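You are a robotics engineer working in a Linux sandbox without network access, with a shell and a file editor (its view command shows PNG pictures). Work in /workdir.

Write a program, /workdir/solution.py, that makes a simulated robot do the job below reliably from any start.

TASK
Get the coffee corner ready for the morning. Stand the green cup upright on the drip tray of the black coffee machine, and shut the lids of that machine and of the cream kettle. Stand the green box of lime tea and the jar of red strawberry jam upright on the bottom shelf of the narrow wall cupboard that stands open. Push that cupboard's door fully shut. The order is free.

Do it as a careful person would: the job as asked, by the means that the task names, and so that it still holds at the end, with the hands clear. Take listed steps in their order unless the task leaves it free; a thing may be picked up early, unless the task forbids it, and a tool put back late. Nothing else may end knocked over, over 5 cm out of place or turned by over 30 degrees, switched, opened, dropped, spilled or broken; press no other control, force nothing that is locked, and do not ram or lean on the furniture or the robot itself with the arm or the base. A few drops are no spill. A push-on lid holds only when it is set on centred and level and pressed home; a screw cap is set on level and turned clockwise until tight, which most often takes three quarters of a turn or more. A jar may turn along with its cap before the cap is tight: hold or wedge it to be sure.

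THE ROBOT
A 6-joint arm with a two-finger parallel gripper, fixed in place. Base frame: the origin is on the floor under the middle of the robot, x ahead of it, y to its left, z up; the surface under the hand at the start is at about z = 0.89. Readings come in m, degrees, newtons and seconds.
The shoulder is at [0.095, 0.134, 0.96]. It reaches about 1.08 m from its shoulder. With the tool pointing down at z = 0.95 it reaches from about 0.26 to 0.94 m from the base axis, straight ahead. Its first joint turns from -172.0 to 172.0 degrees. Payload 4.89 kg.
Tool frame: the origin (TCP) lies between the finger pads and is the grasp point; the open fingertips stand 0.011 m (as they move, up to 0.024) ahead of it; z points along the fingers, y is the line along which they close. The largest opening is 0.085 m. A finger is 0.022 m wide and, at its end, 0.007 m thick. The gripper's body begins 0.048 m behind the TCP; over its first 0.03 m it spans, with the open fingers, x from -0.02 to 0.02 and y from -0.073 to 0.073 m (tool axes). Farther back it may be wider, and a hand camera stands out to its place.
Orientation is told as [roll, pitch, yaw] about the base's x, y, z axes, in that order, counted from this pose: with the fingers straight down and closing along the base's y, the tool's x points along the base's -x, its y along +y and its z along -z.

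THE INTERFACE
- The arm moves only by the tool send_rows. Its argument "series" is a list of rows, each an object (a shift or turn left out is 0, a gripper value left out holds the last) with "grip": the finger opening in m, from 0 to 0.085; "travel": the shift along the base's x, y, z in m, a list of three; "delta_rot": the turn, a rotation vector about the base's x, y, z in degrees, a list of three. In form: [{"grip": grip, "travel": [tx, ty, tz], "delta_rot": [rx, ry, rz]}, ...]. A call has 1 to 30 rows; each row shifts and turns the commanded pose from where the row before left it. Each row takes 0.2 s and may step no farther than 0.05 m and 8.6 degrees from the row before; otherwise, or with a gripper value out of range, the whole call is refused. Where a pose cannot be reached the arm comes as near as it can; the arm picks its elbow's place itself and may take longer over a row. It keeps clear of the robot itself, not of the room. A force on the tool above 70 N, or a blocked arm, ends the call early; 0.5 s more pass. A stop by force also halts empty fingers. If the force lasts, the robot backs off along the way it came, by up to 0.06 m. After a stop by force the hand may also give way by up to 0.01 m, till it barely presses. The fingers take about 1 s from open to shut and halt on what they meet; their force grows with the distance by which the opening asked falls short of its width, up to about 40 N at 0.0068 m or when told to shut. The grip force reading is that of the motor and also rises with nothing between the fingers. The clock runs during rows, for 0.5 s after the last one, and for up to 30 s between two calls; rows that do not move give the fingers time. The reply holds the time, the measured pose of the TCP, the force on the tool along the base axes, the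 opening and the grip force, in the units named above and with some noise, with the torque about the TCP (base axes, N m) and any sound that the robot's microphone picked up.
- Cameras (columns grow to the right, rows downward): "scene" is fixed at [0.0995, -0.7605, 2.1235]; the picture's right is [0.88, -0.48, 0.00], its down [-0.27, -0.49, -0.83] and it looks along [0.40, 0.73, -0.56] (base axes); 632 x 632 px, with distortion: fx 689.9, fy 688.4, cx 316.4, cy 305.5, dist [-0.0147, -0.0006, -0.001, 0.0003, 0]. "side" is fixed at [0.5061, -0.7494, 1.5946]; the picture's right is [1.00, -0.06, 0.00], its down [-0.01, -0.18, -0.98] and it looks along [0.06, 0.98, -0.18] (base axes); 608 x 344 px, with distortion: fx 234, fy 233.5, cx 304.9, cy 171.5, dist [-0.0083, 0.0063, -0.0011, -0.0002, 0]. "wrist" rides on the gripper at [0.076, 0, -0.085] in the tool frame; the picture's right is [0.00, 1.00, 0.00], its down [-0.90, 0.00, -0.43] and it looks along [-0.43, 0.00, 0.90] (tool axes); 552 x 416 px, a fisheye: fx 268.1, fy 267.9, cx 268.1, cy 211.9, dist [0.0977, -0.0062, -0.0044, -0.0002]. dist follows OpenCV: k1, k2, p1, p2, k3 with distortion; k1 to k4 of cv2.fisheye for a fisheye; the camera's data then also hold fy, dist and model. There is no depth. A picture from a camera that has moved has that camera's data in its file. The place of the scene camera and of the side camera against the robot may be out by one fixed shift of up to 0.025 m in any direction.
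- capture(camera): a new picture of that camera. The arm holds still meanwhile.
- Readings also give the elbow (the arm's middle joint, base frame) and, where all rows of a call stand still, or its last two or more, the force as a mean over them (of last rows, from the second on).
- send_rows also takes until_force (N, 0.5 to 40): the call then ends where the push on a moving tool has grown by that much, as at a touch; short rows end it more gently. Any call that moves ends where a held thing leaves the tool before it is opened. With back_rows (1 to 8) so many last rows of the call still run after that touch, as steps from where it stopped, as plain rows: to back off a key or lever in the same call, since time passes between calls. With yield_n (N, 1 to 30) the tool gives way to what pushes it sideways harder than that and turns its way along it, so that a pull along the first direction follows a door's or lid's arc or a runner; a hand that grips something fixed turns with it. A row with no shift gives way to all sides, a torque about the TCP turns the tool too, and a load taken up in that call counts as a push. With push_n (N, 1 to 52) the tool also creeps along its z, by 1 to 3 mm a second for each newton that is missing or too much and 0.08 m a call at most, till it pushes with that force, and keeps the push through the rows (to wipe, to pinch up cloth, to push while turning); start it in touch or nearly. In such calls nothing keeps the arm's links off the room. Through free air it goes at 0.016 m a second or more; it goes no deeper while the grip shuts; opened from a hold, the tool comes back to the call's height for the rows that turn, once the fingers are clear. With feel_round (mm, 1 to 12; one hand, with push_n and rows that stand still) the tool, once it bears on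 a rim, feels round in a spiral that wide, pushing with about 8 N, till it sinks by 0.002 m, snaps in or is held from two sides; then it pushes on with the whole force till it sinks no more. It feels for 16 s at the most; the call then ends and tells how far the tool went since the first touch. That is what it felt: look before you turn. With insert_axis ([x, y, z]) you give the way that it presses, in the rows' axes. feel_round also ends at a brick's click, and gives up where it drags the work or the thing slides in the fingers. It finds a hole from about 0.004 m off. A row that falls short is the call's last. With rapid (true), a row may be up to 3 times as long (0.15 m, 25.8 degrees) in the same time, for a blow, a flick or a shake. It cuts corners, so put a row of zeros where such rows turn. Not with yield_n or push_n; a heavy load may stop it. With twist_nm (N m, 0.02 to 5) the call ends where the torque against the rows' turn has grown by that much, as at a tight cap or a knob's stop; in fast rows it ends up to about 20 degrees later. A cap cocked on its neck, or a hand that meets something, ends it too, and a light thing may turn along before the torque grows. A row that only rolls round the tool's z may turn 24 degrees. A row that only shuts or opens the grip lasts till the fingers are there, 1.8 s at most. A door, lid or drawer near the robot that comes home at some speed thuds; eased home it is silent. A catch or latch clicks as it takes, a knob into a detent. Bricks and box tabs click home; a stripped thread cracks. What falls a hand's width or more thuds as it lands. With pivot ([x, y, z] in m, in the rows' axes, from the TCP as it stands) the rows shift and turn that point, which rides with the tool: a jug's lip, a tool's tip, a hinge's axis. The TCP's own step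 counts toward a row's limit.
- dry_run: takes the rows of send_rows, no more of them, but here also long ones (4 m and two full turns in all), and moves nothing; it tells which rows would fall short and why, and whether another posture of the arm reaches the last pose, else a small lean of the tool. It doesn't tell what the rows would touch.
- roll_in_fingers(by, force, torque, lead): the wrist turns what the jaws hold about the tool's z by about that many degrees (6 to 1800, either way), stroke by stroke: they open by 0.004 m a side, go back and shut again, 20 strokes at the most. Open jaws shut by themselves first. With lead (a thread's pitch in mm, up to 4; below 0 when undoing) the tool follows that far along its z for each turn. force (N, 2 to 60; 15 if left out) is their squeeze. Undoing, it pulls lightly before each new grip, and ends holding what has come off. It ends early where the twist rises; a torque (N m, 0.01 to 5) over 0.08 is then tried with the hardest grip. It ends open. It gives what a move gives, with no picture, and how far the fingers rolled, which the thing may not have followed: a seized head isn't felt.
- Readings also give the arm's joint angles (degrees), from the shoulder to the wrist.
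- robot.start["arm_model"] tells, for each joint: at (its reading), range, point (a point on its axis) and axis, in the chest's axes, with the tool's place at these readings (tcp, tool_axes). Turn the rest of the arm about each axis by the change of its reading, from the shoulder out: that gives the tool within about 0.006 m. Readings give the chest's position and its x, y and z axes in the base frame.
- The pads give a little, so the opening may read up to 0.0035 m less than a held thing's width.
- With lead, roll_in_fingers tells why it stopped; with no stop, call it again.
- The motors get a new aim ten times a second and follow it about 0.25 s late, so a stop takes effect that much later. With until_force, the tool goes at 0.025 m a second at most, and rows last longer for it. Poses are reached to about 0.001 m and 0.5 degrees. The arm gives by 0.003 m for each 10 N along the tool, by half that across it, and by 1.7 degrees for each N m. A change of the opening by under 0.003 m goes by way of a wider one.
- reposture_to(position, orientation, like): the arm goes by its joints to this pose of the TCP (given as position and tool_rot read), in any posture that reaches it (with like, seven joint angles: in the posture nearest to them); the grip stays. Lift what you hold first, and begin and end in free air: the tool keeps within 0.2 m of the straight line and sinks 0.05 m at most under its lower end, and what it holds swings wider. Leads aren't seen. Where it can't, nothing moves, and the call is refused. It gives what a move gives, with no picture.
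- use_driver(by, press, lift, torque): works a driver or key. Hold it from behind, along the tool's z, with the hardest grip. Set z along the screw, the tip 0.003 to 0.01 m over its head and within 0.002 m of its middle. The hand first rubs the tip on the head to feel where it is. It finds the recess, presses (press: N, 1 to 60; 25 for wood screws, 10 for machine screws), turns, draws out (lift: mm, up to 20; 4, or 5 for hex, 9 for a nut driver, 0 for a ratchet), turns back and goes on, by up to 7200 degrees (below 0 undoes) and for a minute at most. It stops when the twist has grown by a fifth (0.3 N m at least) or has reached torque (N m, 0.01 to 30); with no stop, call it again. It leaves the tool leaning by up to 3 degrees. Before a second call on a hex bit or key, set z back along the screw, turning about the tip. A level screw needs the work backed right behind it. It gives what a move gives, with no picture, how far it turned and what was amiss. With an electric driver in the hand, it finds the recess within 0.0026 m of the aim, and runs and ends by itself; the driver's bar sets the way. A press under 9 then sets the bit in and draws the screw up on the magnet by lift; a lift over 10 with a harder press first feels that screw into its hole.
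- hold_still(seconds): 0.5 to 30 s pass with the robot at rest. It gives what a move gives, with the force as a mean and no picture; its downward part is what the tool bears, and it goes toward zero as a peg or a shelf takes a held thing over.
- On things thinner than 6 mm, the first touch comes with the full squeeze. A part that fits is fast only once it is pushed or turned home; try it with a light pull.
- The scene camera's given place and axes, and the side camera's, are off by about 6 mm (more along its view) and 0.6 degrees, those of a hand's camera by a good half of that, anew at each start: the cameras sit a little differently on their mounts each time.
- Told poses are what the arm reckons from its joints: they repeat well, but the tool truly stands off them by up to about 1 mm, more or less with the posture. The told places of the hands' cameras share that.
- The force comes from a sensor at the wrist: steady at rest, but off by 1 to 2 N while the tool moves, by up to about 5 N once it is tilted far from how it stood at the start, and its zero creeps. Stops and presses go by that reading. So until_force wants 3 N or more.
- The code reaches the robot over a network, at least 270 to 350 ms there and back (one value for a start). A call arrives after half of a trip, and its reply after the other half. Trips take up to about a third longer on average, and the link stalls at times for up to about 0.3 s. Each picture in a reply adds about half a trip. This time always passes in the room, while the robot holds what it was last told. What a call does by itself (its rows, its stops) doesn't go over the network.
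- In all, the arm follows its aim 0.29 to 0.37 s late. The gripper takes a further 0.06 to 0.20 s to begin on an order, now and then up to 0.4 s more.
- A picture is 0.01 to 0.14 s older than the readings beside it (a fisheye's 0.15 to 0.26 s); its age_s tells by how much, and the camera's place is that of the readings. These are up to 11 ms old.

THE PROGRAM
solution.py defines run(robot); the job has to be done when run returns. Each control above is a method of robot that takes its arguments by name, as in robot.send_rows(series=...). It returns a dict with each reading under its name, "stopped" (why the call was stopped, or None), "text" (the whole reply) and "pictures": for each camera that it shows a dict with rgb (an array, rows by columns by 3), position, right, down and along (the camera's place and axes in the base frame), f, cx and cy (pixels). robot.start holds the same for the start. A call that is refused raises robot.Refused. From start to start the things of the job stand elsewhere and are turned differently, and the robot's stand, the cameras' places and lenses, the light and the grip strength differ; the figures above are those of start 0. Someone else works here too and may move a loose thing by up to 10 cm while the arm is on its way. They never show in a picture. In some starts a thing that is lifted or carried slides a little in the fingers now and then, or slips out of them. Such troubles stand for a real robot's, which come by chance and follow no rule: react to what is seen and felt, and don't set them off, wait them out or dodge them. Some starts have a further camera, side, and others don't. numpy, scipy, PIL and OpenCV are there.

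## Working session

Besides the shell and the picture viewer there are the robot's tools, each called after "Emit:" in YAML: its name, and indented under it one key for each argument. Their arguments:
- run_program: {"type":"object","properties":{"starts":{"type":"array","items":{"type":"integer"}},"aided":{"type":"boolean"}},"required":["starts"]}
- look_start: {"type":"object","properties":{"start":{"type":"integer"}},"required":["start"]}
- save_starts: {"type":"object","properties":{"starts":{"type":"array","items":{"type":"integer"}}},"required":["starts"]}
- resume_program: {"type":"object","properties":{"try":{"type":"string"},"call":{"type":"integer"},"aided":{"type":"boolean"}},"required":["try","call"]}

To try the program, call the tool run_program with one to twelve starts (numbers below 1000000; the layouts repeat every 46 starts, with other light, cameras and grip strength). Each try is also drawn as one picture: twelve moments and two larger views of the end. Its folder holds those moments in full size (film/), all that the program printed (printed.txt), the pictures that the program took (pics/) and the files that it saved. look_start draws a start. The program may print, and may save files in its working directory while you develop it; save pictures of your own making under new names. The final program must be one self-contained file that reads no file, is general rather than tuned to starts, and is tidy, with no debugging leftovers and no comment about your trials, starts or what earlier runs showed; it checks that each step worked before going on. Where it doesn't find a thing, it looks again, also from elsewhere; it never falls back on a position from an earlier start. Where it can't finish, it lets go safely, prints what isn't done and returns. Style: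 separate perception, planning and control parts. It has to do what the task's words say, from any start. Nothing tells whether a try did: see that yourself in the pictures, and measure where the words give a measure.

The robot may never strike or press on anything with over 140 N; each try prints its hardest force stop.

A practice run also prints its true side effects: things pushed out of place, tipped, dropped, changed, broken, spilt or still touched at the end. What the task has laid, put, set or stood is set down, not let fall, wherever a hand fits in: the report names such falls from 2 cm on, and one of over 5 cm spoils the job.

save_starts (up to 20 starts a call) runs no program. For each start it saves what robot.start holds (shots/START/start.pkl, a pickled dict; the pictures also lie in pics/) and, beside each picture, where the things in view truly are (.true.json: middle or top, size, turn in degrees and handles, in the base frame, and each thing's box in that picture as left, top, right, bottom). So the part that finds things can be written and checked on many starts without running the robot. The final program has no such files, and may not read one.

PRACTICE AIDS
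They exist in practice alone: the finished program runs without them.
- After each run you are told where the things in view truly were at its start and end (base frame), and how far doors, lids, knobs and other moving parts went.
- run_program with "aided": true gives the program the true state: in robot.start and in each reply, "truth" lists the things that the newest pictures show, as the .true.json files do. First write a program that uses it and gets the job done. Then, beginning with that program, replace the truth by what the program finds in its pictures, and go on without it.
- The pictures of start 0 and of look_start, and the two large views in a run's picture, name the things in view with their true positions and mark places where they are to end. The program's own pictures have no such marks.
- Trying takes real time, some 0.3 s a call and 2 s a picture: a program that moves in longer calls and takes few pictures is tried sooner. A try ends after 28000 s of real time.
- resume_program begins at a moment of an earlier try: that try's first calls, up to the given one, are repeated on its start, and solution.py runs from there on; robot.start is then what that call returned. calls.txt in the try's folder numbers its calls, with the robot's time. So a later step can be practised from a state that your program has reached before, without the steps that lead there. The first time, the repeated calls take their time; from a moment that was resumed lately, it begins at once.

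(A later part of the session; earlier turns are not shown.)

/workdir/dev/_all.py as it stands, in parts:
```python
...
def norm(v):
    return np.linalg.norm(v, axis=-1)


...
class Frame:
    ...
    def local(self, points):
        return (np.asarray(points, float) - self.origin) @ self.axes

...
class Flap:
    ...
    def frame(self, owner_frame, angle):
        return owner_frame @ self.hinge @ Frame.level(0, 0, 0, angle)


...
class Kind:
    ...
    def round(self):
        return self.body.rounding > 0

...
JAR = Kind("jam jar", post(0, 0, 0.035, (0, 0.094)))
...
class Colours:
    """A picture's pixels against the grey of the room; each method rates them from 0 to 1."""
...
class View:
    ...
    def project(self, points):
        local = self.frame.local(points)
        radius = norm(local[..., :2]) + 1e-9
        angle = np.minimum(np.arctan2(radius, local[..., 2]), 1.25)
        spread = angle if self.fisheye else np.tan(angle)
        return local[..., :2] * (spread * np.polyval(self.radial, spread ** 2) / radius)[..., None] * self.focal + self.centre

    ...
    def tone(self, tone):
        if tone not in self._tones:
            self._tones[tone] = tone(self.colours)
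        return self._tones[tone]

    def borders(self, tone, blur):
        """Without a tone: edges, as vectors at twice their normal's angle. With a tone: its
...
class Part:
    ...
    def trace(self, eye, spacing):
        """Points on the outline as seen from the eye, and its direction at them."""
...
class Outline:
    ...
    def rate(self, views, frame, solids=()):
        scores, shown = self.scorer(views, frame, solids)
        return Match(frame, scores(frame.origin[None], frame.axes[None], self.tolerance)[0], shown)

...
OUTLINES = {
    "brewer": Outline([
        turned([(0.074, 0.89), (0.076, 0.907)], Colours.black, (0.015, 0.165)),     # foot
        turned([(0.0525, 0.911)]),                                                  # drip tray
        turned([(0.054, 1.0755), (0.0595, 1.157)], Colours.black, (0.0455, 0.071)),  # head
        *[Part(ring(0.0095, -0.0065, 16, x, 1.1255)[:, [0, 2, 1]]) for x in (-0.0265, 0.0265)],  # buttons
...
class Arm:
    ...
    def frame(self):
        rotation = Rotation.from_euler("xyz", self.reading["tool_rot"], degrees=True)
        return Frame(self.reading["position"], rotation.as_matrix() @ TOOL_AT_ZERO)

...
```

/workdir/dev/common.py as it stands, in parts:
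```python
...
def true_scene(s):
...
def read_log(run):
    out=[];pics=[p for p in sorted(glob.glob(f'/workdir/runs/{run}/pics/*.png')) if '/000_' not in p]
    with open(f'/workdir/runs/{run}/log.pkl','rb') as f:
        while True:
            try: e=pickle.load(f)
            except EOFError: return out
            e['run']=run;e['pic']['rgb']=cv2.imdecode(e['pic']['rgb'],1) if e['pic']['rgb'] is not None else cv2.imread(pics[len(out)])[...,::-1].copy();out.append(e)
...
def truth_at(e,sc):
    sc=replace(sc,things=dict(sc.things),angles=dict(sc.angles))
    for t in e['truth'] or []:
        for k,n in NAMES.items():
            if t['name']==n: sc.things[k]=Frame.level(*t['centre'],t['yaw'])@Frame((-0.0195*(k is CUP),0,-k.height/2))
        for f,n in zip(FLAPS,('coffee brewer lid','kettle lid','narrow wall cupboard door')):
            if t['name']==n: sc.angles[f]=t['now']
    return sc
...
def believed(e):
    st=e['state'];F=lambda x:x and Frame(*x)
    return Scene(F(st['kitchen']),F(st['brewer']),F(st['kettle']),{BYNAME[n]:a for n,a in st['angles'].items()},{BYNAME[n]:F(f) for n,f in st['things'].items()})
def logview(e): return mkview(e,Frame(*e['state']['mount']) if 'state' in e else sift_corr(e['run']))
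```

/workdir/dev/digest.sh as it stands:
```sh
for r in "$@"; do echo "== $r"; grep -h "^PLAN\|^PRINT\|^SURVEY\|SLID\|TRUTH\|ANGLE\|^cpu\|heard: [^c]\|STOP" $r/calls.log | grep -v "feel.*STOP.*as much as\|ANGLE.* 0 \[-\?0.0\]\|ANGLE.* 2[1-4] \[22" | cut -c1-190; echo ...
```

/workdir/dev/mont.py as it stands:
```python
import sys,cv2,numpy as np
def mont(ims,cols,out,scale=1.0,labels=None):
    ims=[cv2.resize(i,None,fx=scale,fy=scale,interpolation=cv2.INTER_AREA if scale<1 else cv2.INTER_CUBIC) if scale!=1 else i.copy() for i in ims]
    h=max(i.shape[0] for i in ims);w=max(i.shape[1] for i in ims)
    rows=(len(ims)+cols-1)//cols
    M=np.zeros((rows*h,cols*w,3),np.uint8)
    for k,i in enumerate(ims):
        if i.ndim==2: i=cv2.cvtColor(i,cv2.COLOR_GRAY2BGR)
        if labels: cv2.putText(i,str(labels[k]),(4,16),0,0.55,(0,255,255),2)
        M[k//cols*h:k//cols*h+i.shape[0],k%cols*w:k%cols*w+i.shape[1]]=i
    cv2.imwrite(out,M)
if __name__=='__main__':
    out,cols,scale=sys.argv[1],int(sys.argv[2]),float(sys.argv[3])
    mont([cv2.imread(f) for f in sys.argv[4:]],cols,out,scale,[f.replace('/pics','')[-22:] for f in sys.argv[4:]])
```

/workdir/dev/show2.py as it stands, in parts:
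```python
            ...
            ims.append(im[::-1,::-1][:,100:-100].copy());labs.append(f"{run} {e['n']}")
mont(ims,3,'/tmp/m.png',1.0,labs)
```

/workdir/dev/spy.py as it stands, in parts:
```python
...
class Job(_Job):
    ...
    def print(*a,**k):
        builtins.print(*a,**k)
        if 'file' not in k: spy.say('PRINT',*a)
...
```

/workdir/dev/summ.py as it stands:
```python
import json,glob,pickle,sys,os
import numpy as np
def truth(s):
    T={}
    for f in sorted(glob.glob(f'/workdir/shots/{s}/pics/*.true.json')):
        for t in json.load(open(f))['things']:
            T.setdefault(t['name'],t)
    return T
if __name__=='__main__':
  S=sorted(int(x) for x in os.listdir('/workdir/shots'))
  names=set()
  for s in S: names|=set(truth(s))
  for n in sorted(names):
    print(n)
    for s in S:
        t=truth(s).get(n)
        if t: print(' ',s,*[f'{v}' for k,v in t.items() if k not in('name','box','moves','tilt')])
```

Emit:
run_program:
  starts: [93,95,96,97,99,100,102,105,107,109]
  aided: true

```text
start 93: the program ran to its end; ended at 392 s after 132 calls; force stops 0; side effects: none; picture: runs/010_start93/film.png
truly, at the start (base frame, m): coffee brewer lid middle [0.731, 0.361, 1.251], turned to 75.0 degrees (shut 0.0, open 80.0); kettle lid middle [0.826, 0.195, 1.161], turned to 75.0 degrees (shut 0.0, open 82.0); jam jar middle [0.584, 0.064, 0.937], turned -59.0 degrees; lime tea box middle [0.663, -0.081, 0.95], turned -148.0 degrees; coffee cup middle [0.429, 0.354, 0.929], turned 142.0 degrees; coffee brewer cup tray top [0.63, 0.28, 0.912], turned -51.0 degrees; narrow wall cupboard door middle [0.679, -0.083, 1.828], turned to 90.0 degrees (shut 0.0, open 95.0); coffee brewer cup button middle [0.636, 0.251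, 1.13], slid to -0.0 (shut 0.0, open 0.002); coffee brewer power button middle [0.603, 0.292, 1.13], slid to -0.0 (shut 0.0, open 0.002); coffee brewer middle [0.701, 0.338, 1.031], turned -51.0 degrees
truly, at the end (base frame, m): coffee brewer lid middle [0.675, 0.317, 1.192], turned to -0.0 degrees (shut 0.0, open 80.0); kettle lid middle [0.861, 0.22, 1.105], turned to -0.0 degrees (shut 0.0, open 82.0); narrow wall cupboard bottom shelf top [0.812, 0.317, 1.497], turned -45.0 degrees; coffee cup middle [0.626, 0.297, 0.951], turned 100.0 degrees; coffee brewer cup tray top [0.63, 0.28, 0.912], turned -51.0 degrees; narrow wall cupboard door middle [0.692, 0.197, 1.828], turned to -0.0 degrees (shut 0.0, open 95.0); coffee brewer power button middle [0.603, 0.292, 1.13], slid to -0.0 (shut 0.0, open 0.002); coffee brewer cup button middle [0.636, 0.251, 1.13], slid to -0.0 (shut 0.0, open 0.002)
truly, parts that move: coffee brewer lid turns from 0 (shut) to 80 (open) degrees: 75 at the start, -0 to 75 on the way, -0 at the end; kettle lid turns from 0 (shut) to 82 (open) degrees: 75 at the start, -0 to 75 on the way, -0 at the end; narrow wall cupboard door turns from 0 (shut) to 95 (open) degrees: 90 at the start, 0 to 90 on the way, -0 at the end; coffee brewer cup button slides from 0 (shut) to 2 (open) mm: -0 at the start, -0 to -0 on the way, -0 at the end; coffee brewer power button slides from 0 (shut) to 2 (open) mm: -0 at the start, -0 to -0 on the way, -0 at the end; dishwasher start button slides from 0 (shut) to 2 (open) mm: -0 at the start, -0 to -0 on the way, -0 at the end; kettle switch turns from 0 (shut) to 14 (open) degrees: 0 at the start, 0 to 0 on the way, 0 at the end; oven mode dial turns from 0 (shut) to 270 (open) degrees: 0 at the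 start, 0 to 0 on the way, 0 at the end
The coffee corner is ready.

start 95: the program ran to its end; ended at 423 s after 138 calls; force stops 0; side effects: none; picture: runs/010_start95/film.png
truly, at the start (base frame, m): coffee brewer lid middle [0.311, 0.722, 1.251], turned to 75.0 degrees (shut 0.0, open 80.0); kettle lid middle [0.496, 0.672, 1.161], turned to 75.0 degrees (shut 0.0, open 82.0); jam jar middle [0.446, 0.454, 0.937], turned 176.0 degrees; narrow wall cupboard bottom shelf top [0.4, 0.749, 1.497], turned 0.0 degrees; lime tea box middle [0.512, 0.3, 0.95], turned -164.0 degrees; coffee cup middle [0.23, 0.413, 0.929], turned -52.0 degrees; coffee brewer cup tray top [0.297, 0.593, 0.912], turned -6.0 degrees; narrow wall cupboard door middle [0.589, 0.372, 1.828], turned to 90.0 degrees (shut 0.0, open 95.0)
truly, at the end (base frame, m): coffee brewer lid middle [0.304, 0.651, 1.192], turned to -0.0 degrees (shut 0.0, open 80.0); kettle lid middle [0.503, 0.714, 1.105], turned to -0.0 degrees (shut 0.0, open 82.0); narrow wall cupboard bottom shelf top [0.4, 0.749, 1.497], turned 0.0 degrees; coffee cup middle [0.314, 0.603, 0.951], turned 31.0 degrees; coffee brewer cup tray top [0.297, 0.593, 0.912], turned -6.0 degrees; narrow wall cupboard door middle [0.4, 0.579, 1.828], turned to -0.0 degrees (shut 0.0, open 95.0)
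truly, parts that move: coffee brewer lid turns from 0 (shut) to 80 (open) degrees: 75 at the start, -0 to 75 on the way, -0 at the end; kettle lid turns from 0 (shut) to 82 (open) degrees: 75 at the start, -0 to 75 on the way, -0 at the end; narrow wall cupboard door turns from 0 (shut) to 95 (open) degrees: 90 at the start, 0 to 90 on the way, -0 at the end; dishwasher start button slides from 0 (shut) to 2 (open) mm: -0 at the start, -0 to -0 on the way, -0 at the end; coffee brewer cup button slides from 0 (shut) to 2 (open) mm: -0 at the start, -0 to -0 on the way, -0 at the end; coffee brewer power button slides from 0 (shut) to 2 (open) mm: -0 at the start, -0 to -0 on the way, -0 at the end; kettle switch turns from 0 (shut) to 14 (open) degrees: 0 at the start, 0 to 0 on the way, 0 at the end; oven mode dial turns from 0 (shut) to 270 (open) degrees: 0 at the start, 0 to 0 on the way, 0 at the end
The coffee corner is ready.

start 96: the program ran to its end; ended at 488 s after 159 calls; force stops 0; side effects: none; picture: runs/010_start96/film.png
truly, at the start (base frame, m): coffee brewer lid middle [0.731, 0.361, 1.251], turned to 75.0 degrees (shut 0.0, open 80.0); kettle lid middle [0.826, 0.195, 1.161], turned to 75.0 degrees (shut 0.0, open 82.0); jam jar middle [0.627, -0.06, 0.937], turned 59.0 degrees; lime tea box middle [0.673, 0.034, 0.95], turned 121.0 degrees; coffee cup middle [0.369, 0.182, 0.929], turned 149.0 degrees; coffee brewer cup tray top [0.63, 0.28, 0.912], turned -51.0 degrees; narrow wall cupboard door middle [0.679, -0.083, 1.828], turned to 90.0 degrees (shut 0.0, open 95.0); coffee brewer cup button middle [0.636, 0.251, 1.13], slid to -0.0 (shut 0.0, open 0.002); coffee brewer power button middle [0.603, 0.292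, 1.13], slid to -0.0 (shut 0.0, open 0.002); coffee brewer middle [0.701, 0.338, 1.031], turned -51.0 degrees
truly, at the end (base frame, m): coffee brewer lid middle [0.675, 0.317, 1.192], turned to -0.0 degrees (shut 0.0, open 80.0); kettle lid middle [0.861, 0.22, 1.105], turned to -0.0 degrees (shut 0.0, open 82.0); narrow wall cupboard bottom shelf top [0.812, 0.317, 1.497], turned -45.0 degrees; coffee cup middle [0.627, 0.297, 0.951], turned 97.0 degrees; coffee brewer cup tray top [0.63, 0.28, 0.912], turned -51.0 degrees; narrow wall cupboard door middle [0.692, 0.197, 1.828], turned to -0.0 degrees (shut 0.0, open 95.0); coffee brewer power button middle [0.603, 0.292, 1.13], slid to -0.0 (shut 0.0, open 0.002); coffee brewer cup button middle [0.636, 0.251, 1.13], slid to -0.0 (shut 0.0, open 0.002)
truly, parts that move: coffee brewer lid turns from 0 (shut) to 80 (open) degrees: 75 at the start, -0 to 75 on the way, -0 at the end; kettle lid turns from 0 (shut) to 82 (open) degrees: 75 at the start, -0 to 75 on the way, -0 at the end; narrow wall cupboard door turns from 0 (shut) to 95 (open) degrees: 90 at the start, 0 to 90 on the way, -0 at the end; coffee brewer cup button slides from 0 (shut) to 2 (open) mm: -0 at the start, -0 to -0 on the way, -0 at the end; coffee brewer power button slides from 0 (shut) to 2 (open) mm: -0 at the start, -0 to -0 on the way, -0 at the end; dishwasher start button slides from 0 (shut) to 2 (open) mm: -0 at the start, -0 to -0 on the way, -0 at the end; kettle switch turns from 0 (shut) to 14 (open) degrees: 0 at the start, 0 to 0 on the way, 0 at the end; oven mode dial turns from 0 (shut) to 270 (open) degrees: 0 at the start, 0 to 0 on the way, 0 at the end
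The coffee corner is ready.

start 97: the program ran to its end; ended at 410 s after 135 calls; force stops 0; side effects: none; picture: runs/010_start97/film.png
truly, at the start (base frame, m): coffee brewer lid middle [0.311, 0.722, 1.251], turned to 75.0 degrees (shut 0.0, open 80.0); kettle lid middle [0.496, 0.672, 1.161], turned to 75.0 degrees (shut 0.0, open 82.0); jam jar middle [0.375, 0.396, 0.937], turned 54.0 degrees; narrow wall cupboard bottom shelf top [0.4, 0.749, 1.497], turned 0.0 degrees; lime tea box middle [0.554, 0.402, 0.95], turned 57.0 degrees; coffee cup middle [0.055, 0.49, 0.929], turned 33.0 degrees; coffee brewer cup tray top [0.297, 0.593, 0.912], turned -6.0 degrees; narrow wall cupboard door middle [0.589, 0.372, 1.828], turned to 90.0 degrees (shut 0.0, open 95.0)
truly, at the end (base frame, m): coffee brewer lid middle [0.304, 0.651, 1.192], turned to -0.0 degrees (shut 0.0, open 80.0); kettle lid middle [0.503, 0.714, 1.105], turned to -0.0 degrees (shut 0.0, open 82.0); narrow wall cupboard bottom shelf top [0.4, 0.749, 1.497], turned 0.0 degrees; coffee cup middle [0.313, 0.601, 0.951], turned 27.0 degrees; narrow wall cupboard door middle [0.4, 0.579, 1.828], turned to -0.0 degrees (shut 0.0, open 95.0); coffee brewer power button middle [0.27, 0.583, 1.13], slid to -0.0 (shut 0.0, open 0.002); coffee brewer cup button middle [0.322, 0.577, 1.13], slid to -0.0 (shut 0.0, open 0.002)
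truly, parts that move: coffee brewer lid turns from 0 (shut) to 80 (open) degrees: 75 at the start, -0 to 75 on the way, -0 at the end; kettle lid turns from 0 (shut) to 82 (open) degrees: 75 at the start, -0 to 75 on the way, -0 at the end; narrow wall cupboard door turns from 0 (shut) to 95 (open) degrees: 90 at the start, 0 to 90 on the way, -0 at the end; coffee brewer cup button slides from 0 (shut) to 2 (open) mm: -0 at the start, -0 to -0 on the way, -0 at the end; coffee brewer power button slides from 0 (shut) to 2 (open) mm: -0 at the start, -0 to -0 on the way, -0 at the end; dishwasher start button slides from 0 (shut) to 2 (open) mm: -0 at the start, -0 to -0 on the way, -0 at the end; kettle switch turns from 0 (shut) to 14 (open) degrees: 0 at the start, 0 to 0 on the way, 0 at the end; oven mode dial turns from 0 (shut) to 270 (open) degrees: 0 at the start, 0 to 0 on the way, 0 at the end
The coffee corner is ready.

start 99: the program ran to its end; ended at 777 s after 240 calls; force stops 0; side effects: none; picture: runs/010_start99/film.png
truly, at the start (base frame, m): coffee brewer lid middle [0.695, 0.397, 1.251], turned to 75.0 degrees (shut 0.0, open 80.0); kettle lid middle [0.79, 0.231, 1.161], turned to 75.0 degrees (shut 0.0, open 82.0); jam jar middle [0.401, 0.308, 0.937], turned -145.0 degrees; narrow wall cupboard bottom shelf top [0.777, 0.353, 1.497], turned -45.0 degrees; lime tea box middle [0.561, 0.061, 0.95], turned 159.0 degrees; coffee cup middle [0.36, 0.176, 0.929], turned -58.0 degrees; coffee brewer cup tray top [0.595, 0.315, 0.912], turned -51.0 degrees; narrow wall cupboard door middle [0.644, -0.048, 1.828], turned to 90.0 degrees (shut 0.0, open 95.0); coffee brewer cup button middle [0.601, 0.287, 1.13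], slid to -0.0 (shut 0.0, open 0.002); coffee brewer power button middle [0.568, 0.327, 1.13], slid to -0.0 (shut 0.0, open 0.002); coffee brewer middle [0.666, 0.373, 1.031], turned -51.0 degrees; kettle middle [0.802, 0.24, 1.004], turned -145.0 degrees; kettle switch middle [0.727, 0.305, 0.928], turned to 0.0 degrees (shut 0.0, open 14.0)
truly, at the end (base frame, m): coffee brewer lid middle [0.64, 0.352, 1.192], turned to -0.0 degrees (shut 0.0, open 80.0); kettle lid middle [0.825, 0.255, 1.105], turned to -0.0 degrees (shut 0.0, open 82.0); jam jar middle [0.401, 0.308, 0.937], turned -145.0 degrees; narrow wall cupboard bottom shelf top [0.777, 0.353, 1.497], turned -45.0 degrees; coffee cup middle [0.592, 0.33, 0.951], turned 95.0 degrees; coffee brewer cup tray top [0.595, 0.315, 0.912], turned -51.0 degrees; narrow wall cupboard door middle [0.657, 0.233, 1.828], turned to -0.0 degrees (shut 0.0, open 95.0); coffee brewer power button middle [0.568, 0.327, 1.13], slid to -0.0 (shut 0.0, open 0.002); coffee brewer cup button middle [0.601, 0.287, 1.13], slid to -0.0 (shut 0.0, open 0.002)
truly, parts that move: coffee brewer lid turns from 0 (shut) to 80 (open) degrees: 75 at the start, -0 to 75 on the way, -0 at the end; kettle lid turns from 0 (shut) to 82 (open) degrees: 75 at the start, -0 to 75 on the way, -0 at the end; narrow wall cupboard door turns from 0 (shut) to 95 (open) degrees: 90 at the start, 0 to 90 on the way, -0 at the end; coffee brewer cup button slides from 0 (shut) to 2 (open) mm: -0 at the start, -0 to -0 on the way, -0 at the end; coffee brewer power button slides from 0 (shut) to 2 (open) mm: -0 at the start, -0 to -0 on the way, -0 at the end; kettle switch turns from 0 (shut) to 14 (open) degrees: 0 at the start, 0 to 0 on the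 way, 0 at the end; dishwasher start button slides from 0 (shut) to 2 (open) mm: -0 at the start, -0 to -0 on the way, -0 at the end; dishwasher program dial turns from 0 (shut) to 240 (open) degrees: 0 at the start, 0 to 0 on the way, 0 at the end
Could not pick up the jam jar: things are not where they were.
Could not back off: the arm fell short.
Could not pick up the jam jar: things are not where they were.
Could not back off: the arm fell short.
Could not pick up the jam jar: things are not where they were.
Could not pick up the jam jar: things are not where they were.
Could not pick up the jam jar: things are not where they were.
Could not pick up the jam jar: things are not where they were.
Could not pick up the jam jar: things are not where they were.
Could not pick up the jam jar: things are not where they were.
Could not pick up the jam jar: things are not where they were.
Could not pick up the cup: things are not where they were.
Not done: the jam jar is not in its place.

start 100: the program ran to its end; ended at 497 s after 155 calls; force stops 0; side effects: none; picture: runs/010_start100/film.png
truly, at the start (base frame, m): coffee brewer lid middle [0.766, 0.326, 1.251], turned to 75.0 degrees (shut 0.0, open 80.0); kettle lid middle [0.861, 0.16, 1.161], turned to 75.0 degrees (shut 0.0, open 82.0); jam jar middle [0.592, 0.032, 0.937], turned 57.0 degrees; narrow wall cupboard bottom shelf top [0.848, 0.282, 1.497], turned -45.0 degrees; lime tea box middle [0.785, -0.018, 0.95], turned 56.0 degrees; coffee cup middle [0.532, 0.135, 0.929], turned -171.0 degrees; coffee brewer cup tray top [0.665, 0.245, 0.912], turned -51.0 degrees; narrow wall cupboard door middle [0.715, -0.118, 1.828], turned to 90.0 degrees (shut 0.0, open 95.0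); coffee brewer power button middle [0.639, 0.256, 1.13], slid to -0.0 (shut 0.0, open 0.002); coffee brewer cup button middle [0.671, 0.216, 1.13], slid to -0.0 (shut 0.0, open 0.002); coffee brewer middle [0.737, 0.303, 1.031], turned -51.0 degrees
truly, at the end (base frame, m): coffee brewer lid middle [0.71, 0.281, 1.192], turned to -0.0 degrees (shut 0.0, open 80.0); kettle lid middle [0.896, 0.185, 1.105], turned to -0.0 degrees (shut 0.0, open 82.0); jam jar middle [0.721, 0.282, 1.544], turned 114.0 degrees; narrow wall cupboard bottom shelf top [0.848, 0.282, 1.497], turned -45.0 degrees; lime tea box middle [0.806, 0.208, 1.557], turned 17.0 degrees; coffee cup middle [0.682, 0.238, 0.951], turned -20.0 degrees; coffee brewer cup tray top [0.665, 0.245, 0.912], turned -51.0 degrees; narrow wall cupboard door middle [0.727, 0.162, 1.828], turned to -0.0 degrees (shut 0.0, open 95.0); coffee brewer power button middle [0.639, 0.256, 1.13], slid to -0.0 (shut 0.0, open 0.002); coffee brewer cup button middle [0.671, 0.216, 1.13], slid to -0.0 (shut 0.0, open 0.002)
truly, parts that move: coffee brewer lid turns from 0 (shut) to 80 (open) degrees: 75 at the start, -0 to 75 on the way, -0 at the end; kettle lid turns from 0 (shut) to 82 (open) degrees: 75 at the start, -0 to 75 on the way, -0 at the end; narrow wall cupboard door turns from 0 (shut) to 95 (open) degrees: 90 at the start, 0 to 90 on the way, -0 at the end; coffee brewer power button slides from 0 (shut) to 2 (open) mm: -0 at the start, -0 to -0 on the way, -0 at the end; coffee brewer cup button slides from 0 (shut) to 2 (open) mm: -0 at the start, -0 to -0 on the way, -0 at the end; dishwasher start button slides from 0 (shut) to 2 (open) mm: -0 at the start, -0 to -0 on the way, -0 at the end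; kettle switch turns from 0 (shut) to 14 (open) degrees: 0 at the start, 0 to 0 on the way, 0 at the end; oven mode dial turns from 0 (shut) to 270 (open) degrees: 0 at the start, 0 to 0 on the way, 0 at the end
The coffee corner is ready.

start 102: the program ran to its end; ended at 410 s after 133 calls; force stops 0; side effects: none; picture: runs/010_start102/film.png
truly, at the start (base frame, m): coffee brewer lid middle [0.801, 0.291, 1.251], turned to 75.0 degrees (shut 0.0, open 80.0); kettle lid middle [0.896, 0.125, 1.161], turned to 75.0 degrees (shut 0.0, open 82.0); jam jar middle [0.537, 0.042, 0.937], turned 25.0 degrees; narrow wall cupboard bottom shelf top [0.883, 0.247, 1.497], turned -45.0 degrees; lime tea box middle [0.721, -0.098, 0.95], turned -37.0 degrees; coffee cup middle [0.416, 0.246, 0.929], turned 147.0 degrees; coffee brewer cup tray top [0.701, 0.209, 0.912], turned -51.0 degrees; narrow wall cupboard door middle [0.75, -0.154, 1.828], turned to 90.0 degrees (shut 0.0, open 95.0); coffee brewer power button middle [0.674, 0.221, 1.13], slid to -0.0 (shut 0.0, open 0.002); coffee brewer cup button middle [0.707, 0.181, 1.13], slid to -0.0 (shut 0.0, open 0.002); coffee brewer middle [0.772, 0.267, 1.031], turned -51.0 degrees; brewer water tank middle [0.848, 0.329, 1.012], turned -51.0 degrees; kettle switch middle [0.833, 0.199, 0.928], turned to 0.0 degrees (shut 0.0, open 14.0)
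truly, at the end (base frame, m): coffee brewer lid middle [0.746, 0.246, 1.192], turned to -0.0 degrees (shut 0.0, open 80.0); kettle lid middle [0.931, 0.149, 1.105], turned to -0.0 degrees (shut 0.0, open 82.0); jam jar middle [0.845, 0.157, 1.544], turned 0.0 degrees; narrow wall cupboard bottom shelf top [0.883, 0.247, 1.497], turned -45.0 degrees; lime tea box middle [0.768, 0.235, 1.557], turned 38.0 degrees; coffee cup middle [0.698, 0.226, 0.951], turned 95.0 degrees; coffee brewer cup tray top [0.701, 0.209, 0.912], turned -51.0 degrees; narrow wall cupboard door middle [0.763, 0.127, 1.828], turned to -0.0 degrees (shut 0.0, open 95.0); coffee brewer power button middle [0.674, 0.221, 1.13], slid to -0.0 (shut 0.0, open 0.002); coffee brewer cup button middle [0.707, 0.181, 1.13], slid to -0.0 (shut 0.0, open 0.002)
truly, parts that move: coffee brewer lid turns from 0 (shut) to 80 (open) degrees: 75 at the start, -0 to 75 on the way, -0 at the end; kettle lid turns from 0 (shut) to 82 (open) degrees: 75 at the start, -0 to 75 on the way, -0 at the end; narrow wall cupboard door turns from 0 (shut) to 95 (open) degrees: 90 at the start, 0 to 90 on the way, -0 at the end; coffee brewer power button slides from 0 (shut) to 2 (open) mm: -0 at the start, -0 to -0 on the way, -0 at the end; coffee brewer cup button slides from 0 (shut) to 2 (open) mm: -0 at the start, -0 to -0 on the way, -0 at the end; kettle switch turns from 0 (shut) to 14 (open) degrees: 0 at the start, 0 to 0 on the way, 0 at the end; dishwasher start button slides from 0 (shut) to 2 (open) mm: -0 at the start, -0 to -0 on the way, -0 at the end; oven mode dial turns from 0 (shut) to 270 (open) degrees: 0 at the start, 0 to 0 on the way, 0 at the end
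The coffee corner is ready.

start 105: the program ran to its end; ended at 427 s after 136 calls; force stops 0; side effects: none; picture: runs/010_start105/film.png
truly, at the start (base frame, m): coffee brewer lid middle [0.695, 0.397, 1.251], turned to 75.0 degrees (shut 0.0, open 80.0); kettle lid middle [0.79, 0.231, 1.161], turned to 75.0 degrees (shut 0.0, open 82.0); jam jar middle [0.416, 0.133, 0.937], turned 112.0 degrees; lime tea box middle [0.671, 0.066, 0.95], turned 46.0 degrees; coffee cup middle [0.349, 0.428, 0.929], turned -162.0 degrees; coffee brewer cup tray top [0.595, 0.315, 0.912], turned -51.0 degrees; narrow wall cupboard door middle [0.644, -0.048, 1.828], turned to 90.0 degrees (shut 0.0, open 95.0); coffee brewer cup button middle [0.601, 0.287, 1.13], slid to -0.0 (shut 0.0, open 0.002); coffee brewer power button middle [0.568, 0.327, 1.13], slid to -0.0 (shut 0.0, open 0.002); coffee brewer middle [0.666, 0.373, 1.031], turned -51.0 degrees; kettle middle [0.802, 0.24, 1.004], turned -145.0 degrees; kettle switch middle [0.727, 0.305, 0.928], turned to 0.0 degrees (shut 0.0, open 14.0)
truly, at the end (base frame, m): coffee brewer lid middle [0.64, 0.352, 1.192], turned to -0.0 degrees (shut 0.0, open 80.0); kettle lid middle [0.825, 0.255, 1.105], turned to -0.0 degrees (shut 0.0, open 82.0); jam jar middle [0.663, 0.34, 1.544], turned 80.0 degrees; narrow wall cupboard bottom shelf top [0.777, 0.353, 1.497], turned -45.0 degrees; lime tea box middle [0.757, 0.258, 1.557], turned 38.0 degrees; coffee cup middle [0.612, 0.307, 0.951], turned -23.0 degrees; coffee brewer cup tray top [0.595, 0.315, 0.912], turned -51.0 degrees; narrow wall cupboard door middle [0.657, 0.233, 1.828], turned to -0.0 degrees (shut 0.0, open 95.0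); coffee brewer power button middle [0.568, 0.327, 1.13], slid to -0.0 (shut 0.0, open 0.002); coffee brewer cup button middle [0.601, 0.287, 1.13], slid to -0.0 (shut 0.0, open 0.002)
truly, parts that move: coffee brewer lid turns from 0 (shut) to 80 (open) degrees: 75 at the start, -0 to 75 on the way, -0 at the end; kettle lid turns from 0 (shut) to 82 (open) degrees: 75 at the start, -0 to 75 on the way, -0 at the end; narrow wall cupboard door turns from 0 (shut) to 95 (open) degrees: 90 at the start, 0 to 90 on the way, -0 at the end; coffee brewer cup button slides from 0 (shut) to 2 (open) mm: -0 at the start, -0 to -0 on the way, -0 at the end; coffee brewer power button slides from 0 (shut) to 2 (open) mm: -0 at the start, -0 to -0 on the way, -0 at the end; kettle switch turns from 0 (shut) to 14 (open) degrees: 0 at the start, 0 to 0 on the way, 0 at the end; dishwasher start button slides from 0 (shut) to 2 (open) mm: -0 at the start, -0 to -0 on the way, -0 at the end; oven mode dial turns from 0 (shut) to 270 (open) degrees: 0 at the start, 0 to 0 on the way, 0 at the end
The coffee corner is ready.

start 107: the program ran to its end; ended at 421 s after 135 calls; force stops 0; side effects: none; picture: runs/010_start107/film.png
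truly, at the start (base frame, m): coffee brewer lid middle [0.695, 0.397, 1.251], turned to 75.0 degrees (shut 0.0, open 80.0); kettle lid middle [0.79, 0.231, 1.161], turned to 75.0 degrees (shut 0.0, open 82.0); jam jar middle [0.614, -0.065, 0.937], turned 113.0 degrees; narrow wall cupboard bottom shelf top [0.777, 0.353, 1.497], turned -45.0 degrees; lime tea box middle [0.689, 0.072, 0.95], turned 164.0 degrees; coffee cup middle [0.431, 0.253, 0.929], turned -86.0 degrees; coffee brewer cup tray top [0.595, 0.315, 0.912], turned -51.0 degrees; narrow wall cupboard door middle [0.644, -0.048, 1.828], turned to 90.0 degrees (shut 0.0, open 95.0); coffee brewer cup button middle [0.601, 0.287, 1.13], slid to -0.0 (shut 0.0, open 0.002); coffee brewer power button middle [0.568, 0.327, 1.13], slid to -0.0 (shut 0.0, open 0.002); coffee brewer middle [0.666, 0.373, 1.031], turned -51.0 degrees; kettle middle [0.802, 0.24, 1.004], turned -145.0 degrees; kettle switch middle [0.727, 0.305, 0.928], turned to 0.0 degrees (shut 0.0, open 14.0)
truly, at the end (base frame, m): coffee brewer lid middle [0.64, 0.352, 1.192], turned to -0.0 degrees (shut 0.0, open 80.0); kettle lid middle [0.825, 0.255, 1.105], turned to -0.0 degrees (shut 0.0, open 82.0); narrow wall cupboard bottom shelf top [0.777, 0.353, 1.497], turned -45.0 degrees; coffee cup middle [0.612, 0.309, 0.951], turned -17.0 degrees; coffee brewer cup tray top [0.595, 0.315, 0.912], turned -51.0 degrees; narrow wall cupboard door middle [0.657, 0.233, 1.828], turned to -0.0 degrees (shut 0.0, open 95.0); coffee brewer power button middle [0.568, 0.327, 1.13], slid to -0.0 (shut 0.0, open 0.002); coffee brewer cup button middle [0.601, 0.287, 1.13], slid to -0.0 (shut 0.0, open 0.002)
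truly, parts that move: coffee brewer lid turns from 0 (shut) to 80 (open) degrees: 75 at the start, -0 to 75 on the way, -0 at the end; kettle lid turns from 0 (shut) to 82 (open) degrees: 75 at the start, -0 to 75 on the way, -0 at the end; narrow wall cupboard door turns from 0 (shut) to 95 (open) degrees: 90 at the start, 0 to 90 on the way, -0 at the end; coffee brewer cup button slides from 0 (shut) to 2 (open) mm: -0 at the start, -0 to -0 on the way, -0 at the end; coffee brewer power button slides from 0 (shut) to 2 (open) mm: -0 at the start, -0 to -0 on the way, -0 at the end; kettle switch turns from 0 (shut) to 14 (open) degrees: 0 at the start, 0 to 0 on the way, 0 at the end; dishwasher start button slides from 0 (shut) to 2 (open) mm: -0 at the start, -0 to -0 on the way, -0 at the end; oven mode dial turns from 0 (shut) to 270 (open) degrees: 0 at the start, 0 to 0 on the way, 0 at the end
The coffee corner is ready.

start 109: the program ran to its end; ended at 431 s after 139 calls; force stops 0; side effects: none; picture: runs/010_start109/film.png
truly, at the start (base frame, m): coffee brewer lid middle [0.695, 0.397, 1.251], turned to 75.0 degrees (shut 0.0, open 80.0); kettle lid middle [0.79, 0.231, 1.161], turned to 75.0 degrees (shut 0.0, open 82.0); jam jar middle [0.511, 0.083, 0.937], turned -34.0 degrees; lime tea box middle [0.694, 0.066, 0.95], turned -13.0 degrees; coffee cup middle [0.355, 0.428, 0.929], turned -3.0 degrees; coffee brewer cup tray top [0.595, 0.315, 0.912], turned -51.0 degrees; narrow wall cupboard door middle [0.644, -0.048, 1.828], turned to 90.0 degrees (shut 0.0, open 95.0); coffee brewer cup button middle [0.601, 0.287, 1.13], slid to -0.0 (shut 0.0, open 0.002); coffee brewer power button middle [0.568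, 0.327, 1.13], slid to -0.0 (shut 0.0, open 0.002); coffee brewer middle [0.666, 0.373, 1.031], turned -51.0 degrees; kettle middle [0.802, 0.24, 1.004], turned -145.0 degrees; kettle switch middle [0.727, 0.305, 0.928], turned to 0.0 degrees (shut 0.0, open 14.0)
truly, at the end (base frame, m): coffee brewer lid middle [0.64, 0.352, 1.192], turned to -0.0 degrees (shut 0.0, open 80.0); kettle lid middle [0.825, 0.255, 1.105], turned to -0.0 degrees (shut 0.0, open 82.0); narrow wall cupboard bottom shelf top [0.777, 0.353, 1.497], turned -45.0 degrees; coffee cup middle [0.61, 0.309, 0.951], turned -13.0 degrees; narrow wall cupboard door middle [0.657, 0.233, 1.828], turned to -0.0 degrees (shut 0.0, open 95.0); coffee brewer power button middle [0.568, 0.327, 1.13], slid to -0.0 (shut 0.0, open 0.002)
truly, parts that move: coffee brewer lid turns from 0 (shut) to 80 (open) degrees: 75 at the start, -0 to 75 on the way, -0 at the end; kettle lid turns from 0 (shut) to 82 (open) degrees: 75 at the start, -0 to 75 on the way, -0 at the end; narrow wall cupboard door turns from 0 (shut) to 95 (open) degrees: 90 at the start, 0 to 90 on the way, -0 at the end; coffee brewer cup button slides from 0 (shut) to 2 (open) mm: -0 at the start, -0 to -0 on the way, -0 at the end; coffee brewer power button slides from 0 (shut) to 2 (open) mm: -0 at the start, -0 to -0 on the way, -0 at the end; kettle switch turns from 0 (shut) to 14 (open) degrees: 0 at the start, 0 to 0 on the way, 0 at the end; dishwasher start button slides from 0 (shut) to 2 (open) mm: -0 at the start, -0 to -0 on the way, -0 at the end; oven mode dial turns from 0 (shut) to 270 (open) degrees: 0 at the start, 0 to 0 on the way, 0 at the end
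Could not pick up the jam jar: things are not where they were.
The coffee corner is ready.
```

```bash
cd /workdir; grep -A42 -m1 "^PLAN jam" runs/010_start99/calls.log | cut -c1-230; grep "^PLAN" runs/010_start99/calls.log
```

```text
PLAN jam jar h45 p30 [-0.145  0.09   1.497] room 22 cpu 39
  #39 139.8 pick_up>approach>go 15r K=[-0.527 -0.056  1.111] h119 p44 F=[-0.4, 0.8, 1.1] o=0.0847 g=0.1  
  #40 143.2 pick_up>approach>go 12r K=[-0.539 -0.105  1.053] h73 p40 F=[-0.9, -1.9, -0.9] o=0.0847 g=0.1  
  #41 146.1 pick_up>approach>go 10r K=[-0.524 -0.188  1.089] h45 p30 F=[-1.0, -3.3, -2.1] o=0.0847 g=0.0  
  #42 capture wrist pick_up>approach
   NOTICE box [-0.145 -0.18   0.89 ] y-156 e1/0d | jar [-0.431 -0.118  0.89 ] y45 e0 | cup [-0.385 -0.236  0.89 ] y-15 e1/-2d 3.0s
PRINT Could not pick up the jam jar: things are not where they were.
  #43 151.4 retreat 12r K=[-0.524 -0.188  1.105] h45 p30 F=[-1.3, -2.8, -2.1] o=0.0847 g=0.1  ["out of reach, approached as far as the arm can: row 3 (row 3: the arm would meet the robot's body; short by 0.011 m and 0.0 degrees)"]
PRINT Could not back off: the arm fell short.
  #44 156.2 inspect>inspect 15r K=[-0.685 -0.071  1.054] h21 p85 F=[0.4, -1.0, 0.3] o=0.0847 g=0.0  
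  #45 161.9 inspect>inspect 24r K=[-0.559 -0.08   1.119] h128 p19 F=[-1.5, 2.9, 2.0] o=0.0847 g=0.0  
  #46 166.5 inspect>inspect 18r K=[-0.27  -0.318  1.175] h90 p58 F=[-0.9, -0.3, -0.2] o=0.0847 g=0.1  
  #47 capture wrist inspect>inspect
   NOTICE box [-0.144 -0.181  0.89 ] y-155 e0/1d | jar [-0.441 -0.102  0.89 ] y45 e19 BIGERR | cup [-0.385 -0.236  0.89 ] y-15 e1/-2d 3.2s
PLAN jam jar h45 p30 [-0.145  0.09   1.497] room 24 cpu 48
  #48 175.9 pick_up>approach>go 15r K=[-0.53  -0.054  1.111] h119 p44 F=[-1.2, 0.2, 0.8] o=0.0847 g=0.1  
  #49 179.2 pick_up>approach>go 12r K=[-0.541 -0.098  1.051] h76 p41 F=[-1.3, -2.4, -0.8] o=0.0847 g=0.1  
  #50 182.2 pick_up>approach>go 10r K=[-0.524 -0.185  1.09 ] h45 p30 F=[-1.7, -2.9, -2.2] o=0.0847 g=0.0  
  #51 capture wrist pick_up>approach
   NOTICE box [-0.145 -0.18   0.89 ] y-156 e1/0d | jar [-0.431 -0.118  0.89 ] y45 e0 | cup [-0.385 -0.236  0.89 ] y-15 e1/-2d 3.1s
PRINT Could not pick up the jam jar: things are not where they were.
  #52 187.7 retreat 12r K=[-0.524 -0.185  1.112] h45 p30 F=[-1.7, -3.4, -2.2] o=0.0847 g=0.1  ["out of reach, approached as far as the arm can: row 3 (row 3: the arm would meet the robot's body; short by 0.006 m and 0.0 degrees)"]
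PRINT Could not back off: the arm fell short.
  #53 191.8 inspect>inspect 12r K=[-0.592 -0.121  1.118] h27 p65 F=[-0.6, -2.7, -0.7] o=0.0847 g=0.1  
  #54 195.2 inspect>inspect 12r K=[-0.435 -0.142  1.335] h5 p80 F=[0.0, -0.8, -0.1] o=0.0847 g=0.2  
  #55 200.5 inspect>inspect 22r K=[-0.27  -0.317  1.174] h90 p58 F=[-0.8, -1.2, 0.3] o=0.0847 g=0.1  
  #56 capture wrist inspect>inspect
   NOTICE box [-0.144 -0.181  0.89 ] y-155 e0/1d | jar [-0.44  -0.103  0.89 ] y45 e18 BIGERR | cup [-0.385 -0.237  0.89 ] y-15 e1/-2d 2.8s
PLAN jam jar h175 p30 [-0.145  0.09   1.497] room 22 cpu 56
  #57 209.4 pick_up>approach>go 18r K=[-0.322 -0.113  1.09 ] h175 p30 F=[-0.1, 4.8, 3.1] o=0.0847 g=0.1  
  #58 capture wrist pick_up>approach
   NOTICE box [-0.144 -0.181  0.89 ] y-155 e0/1d | jar [-0.43 -0.12  0.89] y45 e2 | cup [-0.385 -0.238  0.89 ] y-15 e2/-2d 1.6s
PRINT Could not pick up the jam jar: things are not where they were.
  #59 216.8 retreat 12r K=[-0.323 -0.113  1.19 ] h175 p30 F=[0.0, 5.1, 2.9] o=0.0847 g=0.0  
  #60 221.4 inspect>inspect 18r K=[-0.271 -0.318  1.174] h90 p58 F=[-1.1, -0.8, -0.1] o=0.0847 g=0.0  
  #61 capture wrist inspect>inspect
   NOTICE box [-0.144 -0.181  0.89 ] y-155 e1/1d | jar [-0.441 -0.103  0.89 ] y45 e18 BIGERR | cup [-0.385 -0.237  0.89 ] y-15 e1/-2d 2.9s
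PLAN jam jar h175 p30 [-0.145  0.09   1.497] room 23 cpu 62
  #62 230.7 pick_up>approach>go 18r K=[-0.323 -0.113  1.09 ] h175 p30 F=[-0.4, 4.8, 3.5] o=0.0847 g=0.0  
  #63 capture wrist pick_up>approach
   NOTICE box [-0.144 -0.181  0.89 ] y-155 e1/1d | jar [-0.43 -0.12  0.89] y45 e2 | cup [-0.385 -0.238  0.89 ] y-11 e1/2d 1.7s
PRINT Could not pick up the jam jar: things are not where they were.
  #64 238.2 retreat 12r K=[-0.323 -0.113  1.19 ] h175 p30 F=[-0.6, 4.6, 2.6] o=0.0847 g=0.0  
PLAN jam jar h45 p30 [-0.145  0.09   1.497] room 22 cpu 39
PLAN jam jar h45 p30 [-0.145  0.09   1.497] room 24 cpu 48
PLAN jam jar h175 p30 [-0.145  0.09   1.497] room 22 cpu 56
PLAN jam jar h175 p30 [-0.145  0.09   1.497] room 23 cpu 62
PLAN jam jar h-15 p30 [-0.145  0.09   1.497] room 24 cpu 68
PLAN jam jar h-15 p30 [-0.145  0.09   1.497] room 24 cpu 76
PLAN jam jar h-45 p30 [-0.145  0.09   1.497] room 24 cpu 84
PLAN jam jar h-45 p30 [-0.145  0.09   1.497] room 24 cpu 91
PLAN jam jar h145 p30 [-0.145  0.09   1.497] room 17 cpu 97
PLAN tea box h25 p90 [-0.12 -0.19  0.89] room 17 cpu 103
PLAN tea box h30 p30 [-0.145  0.095  1.497] room 17 cpu 116
PLAN cup h15 p90 [-0.37 -0.19  0.89] room 19 cpu 133
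PLAN cup h25 p70 [-0.27 -0.19  0.89] room 15 cpu 144
PLAN cup h-55 p35 [-0.3    0.023  0.912] room 15 cpu 154
```

```bash
cd /workdir; bash dev/digest.sh $(ls -d runs/010_* | grep -v start99) | grep -v "^SURVEY\|^cpu" | cut -c1-150
```

```text
== runs/010_start100
PLAN tea box h102 p27 [-0.175  0.095  1.497] room 17 cpu 48
PLAN cup h35 p70 [-0.32 -0.14  0.89] room 18 cpu 72
PLAN cup h-45 p35 [-0.299  0.023  0.912] room 16 cpu 83
PLAN jam jar h25 p30 [-0.285  0.09   1.497] room 11 cpu 101
PRINT The coffee corner is ready.
bigerr 2 lost 0
== runs/010_start102
PLAN jam jar h85 p23 [-0.16   0.09   1.497] room 22 cpu 45
PLAN tea box h8 p24 [-0.27   0.095  1.497] room 22 cpu 62
  #70 232.7 pick_up>grip_gently>grip 2r K=[-0.086 -0.182  0.973] h8 p24 F=[-1.1, 1.1, -2.3] o=0.0602 g=0.0 STOP stopped in row 2: the held thing left 
   HOLD tea box SLID [0.    0.    0.007] 0.7  e6/-0d
PLAN cup h155 p35 [-0.3    0.023  0.912] room 18 cpu 73
PRINT The coffee corner is ready.
bigerr 0 lost 0
== runs/010_start105
PLAN tea box h91 p27 [-0.145  0.095  1.497] room 23 cpu 44
PLAN jam jar h115 p21 [-0.27   0.09   1.497] room 28 cpu 55
PLAN cup h-55 p35 [-0.3    0.024  0.912] room 12 cpu 66
PRINT The coffee corner is ready.
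bigerr 10 lost 0
== runs/010_start107
PLAN tea box h29 p27 [-0.145  0.095  1.497] room 23 cpu 44
PLAN jam jar h35 p30 [-0.27   0.09   1.497] room 23 cpu 56
PLAN cup h-5 p35 [-0.3    0.023  0.912] room 18 cpu 65
PRINT The coffee corner is ready.
bigerr 0 lost 0
== runs/010_start109
PLAN jam jar h15 p30 [-0.145  0.09   1.497] room 24 cpu 40
     TRUTH jam jar moved [ 0.032 -0.094  0.   ] in hand [ 0.001 -0.066  0.194] was [-0.027  0.048  0.162] tilt 0 foot 0.89
PRINT Could not pick up the jam jar: things are not where they were.
PLAN tea box h32 p27 [-0.145  0.095  1.497] room 21 cpu 46
   HOLD tea box SLID [-0.    -0.     0.006] 1.4  e4/0d
PLAN jam jar h75 p30 [-0.27   0.09   1.497] room 24 cpu 57
PLAN cup h85 p35 [-0.3    0.023  0.912] room 17 cpu 65
PRINT The coffee corner is ready.
bigerr 0 lost 0
== runs/010_start93
PLAN tea box h76 p24 [-0.145  0.095  1.497] room 29 cpu 44
PLAN jam jar h75 p30 [-0.27   0.09   1.497] room 23 cpu 57
PLAN cup h145 p35 [-0.3    0.023  0.912] room 19 cpu 67
PRINT The coffee corner is ready.
bigerr 0 lost 0
== runs/010_start95
PLAN tea box h16 p24 [-0.145  0.095  1.497] room 20 cpu 39
PLAN jam jar h50 p30 [-0.27   0.09   1.497] room 24 cpu 50
PLAN cup h-20 p35 [-0.3    0.023  0.912] room 18 cpu 59
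PRINT The coffee corner is ready.
bigerr 0 lost 0
== runs/010_start96
PLAN jam jar h45 p30 [-0.145  0.09   1.497] room 25 cpu 42
PLAN cup h155 p35 [-0.3    0.024  0.912] room 18 cpu 57
PLAN tea box h-14 p90 [-0.12 -0.14  0.89] room 24 cpu 65
PLAN tea box h-0 p27 [-0.27   0.095  1.497] room 24 cpu 76
PRINT The coffee corner is ready.
bigerr 0 lost 0
== runs/010_start97
PLAN tea box h54 p24 [-0.145  0.095  1.497] room 27 cpu 41
PLAN jam jar h20 p30 [-0.27   0.09   1.497] room 24 cpu 52
PLAN cup h70 p35 [-0.3    0.023  0.912] room 16 cpu 62
PRINT The coffee corner is ready.
bigerr 0 lost 0
```

```bash
cd /workdir; for s in 100 105; do grep -B1 BIGERR runs/010_start$s/calls.log | grep -v "^--" | cut -c1-170 | head -4; done; cat > dev/t1.py <<'E'
from common import *
ims=[]
for run,n,k in (('010_start99',47,JAR),('008_start55',38,JAR),('010_start99',42,JAR)):
    L=read_log(run);e=[e for e in L if e['n']==n][0];v=logview(e);T=truth_at(e,true_scene(int(run.split('start')[1])));b=believed(L[[x['n'] for x in L].index(n)+1])
    c=v.project(T.things[k]((0,0,0.045))).astype(int);w=int(16/norm(v.frame.origin-T.things[k].origin))+10;sl=np.s_[max(c[1]-w,0):c[1]+w,c[0]-w:c[0]+w]
    g=lambda t:np.dstack([np.clip(t,0,1)*255]*3).astype(np.uint8)
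    row=[]
    for i,x in enumerate(((255*(v.rgb[...,::-1]/255)**0.6).astype(np.uint8),)*2+(g(v.tone(Colours.jam)),g(v.tone(Colours.black)),g(norm(v.borders(None,1))))):
        S=330/(2*w);im=cv2.warpAffine(x,np.float32([[S,0,-(c[0]-w)*S],[0,S,-(c[1]-w)*S]]),(330,330),flags=cv2.INTER_CUBIC)
        for s_,col in ((T,(0,0,255)),(b,(0,255,0))) if i==1 else ((T,(0,0,255)),)*(i>1):
            f=s_.things[k]
            for part in OUTLINES[k].parts:
                p,d=part.trace(f.local(v.frame.origin),0.004)
                for u in (v.project(f(p))-(c-w))*S: cv2.circle(im,(int(u[0]*16),int(u[1]*16)),14,col,-1,cv2.LINE_AA,4)
        row.append(im[::-1,::-1])
    ims.append(np.hstack(row))
    for s_ in (T,b): print(run,n,[round(replace(OUTLINES[k],parts=[p],skin=None).rate([v],s_.things[k]).score,2) for p in OUTLINES[k].parts],round(OUTLINES[k].rate([v],s_.things[k]).score,2))
cv2.imwrite('/tmp/m.png',np.vstack(ims))
E
python3 dev/t1.py
```

```text
  #14 capture wrist survey>survey
   NOTICE box [-0.029 -0.08   0.89 ] y102 e2/1d | jar [-0.198 -0.166  0.89 ] y45 e14 BIGERR | cup [-0.305 -0.132  0.89 ] y-123 e1/3d 7.5s
  #37 capture wrist inspect>inspect
   NOTICE box [-0.029 -0.079  0.89 ] y102 e2/1d | jar [-0.198 -0.167  0.89 ] y45 e12 BIGERR | cup [-0.305 -0.132  0.89 ] y-123 e1/3d 3.0s
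  #88 capture wrist set_down
   NOTICE box [-0.116  0.108  1.497] y51 e30/-32d BIGERR | jar [-0.268  0.091  1.497] y13 e2 | cup [-0.552 -0.047  0.89 ] y-111 e7/6d 1.5s
  #90 capture wrist inspect>inspect
   NOTICE box [-0.116  0.108  1.497] y51 e30/-32d BIGERR | jar [-0.268  0.091  1.497] y13 e2 | cup [-0.547 -0.052  0.89 ] y-111 e0/6d 0.7s
010_start99 47 [np.float64(0.15), np.float64(0.25), np.float64(0.59), np.float64(0.2)] 0.28
010_start99 47 [np.float64(0.44), np.float64(0.33), np.float64(0.13), np.float64(0.48)] 0.35
008_start55 38 [np.float64(0.29), np.float64(0.26), np.float64(0.37), np.float64(0.21)] 0.29
008_start55 38 [np.float64(0.44), np.float64(0.35), np.float64(0.18), np.float64(0.42)] 0.36
010_start99 42 [np.float64(0.34), np.float64(0.5), np.float64(0.34), np.float64(0.16)] 0.35
010_start99 42 [np.float64(0.35), np.float64(0.5), np.float64(0.33), np.float64(0.16)] 0.35
```

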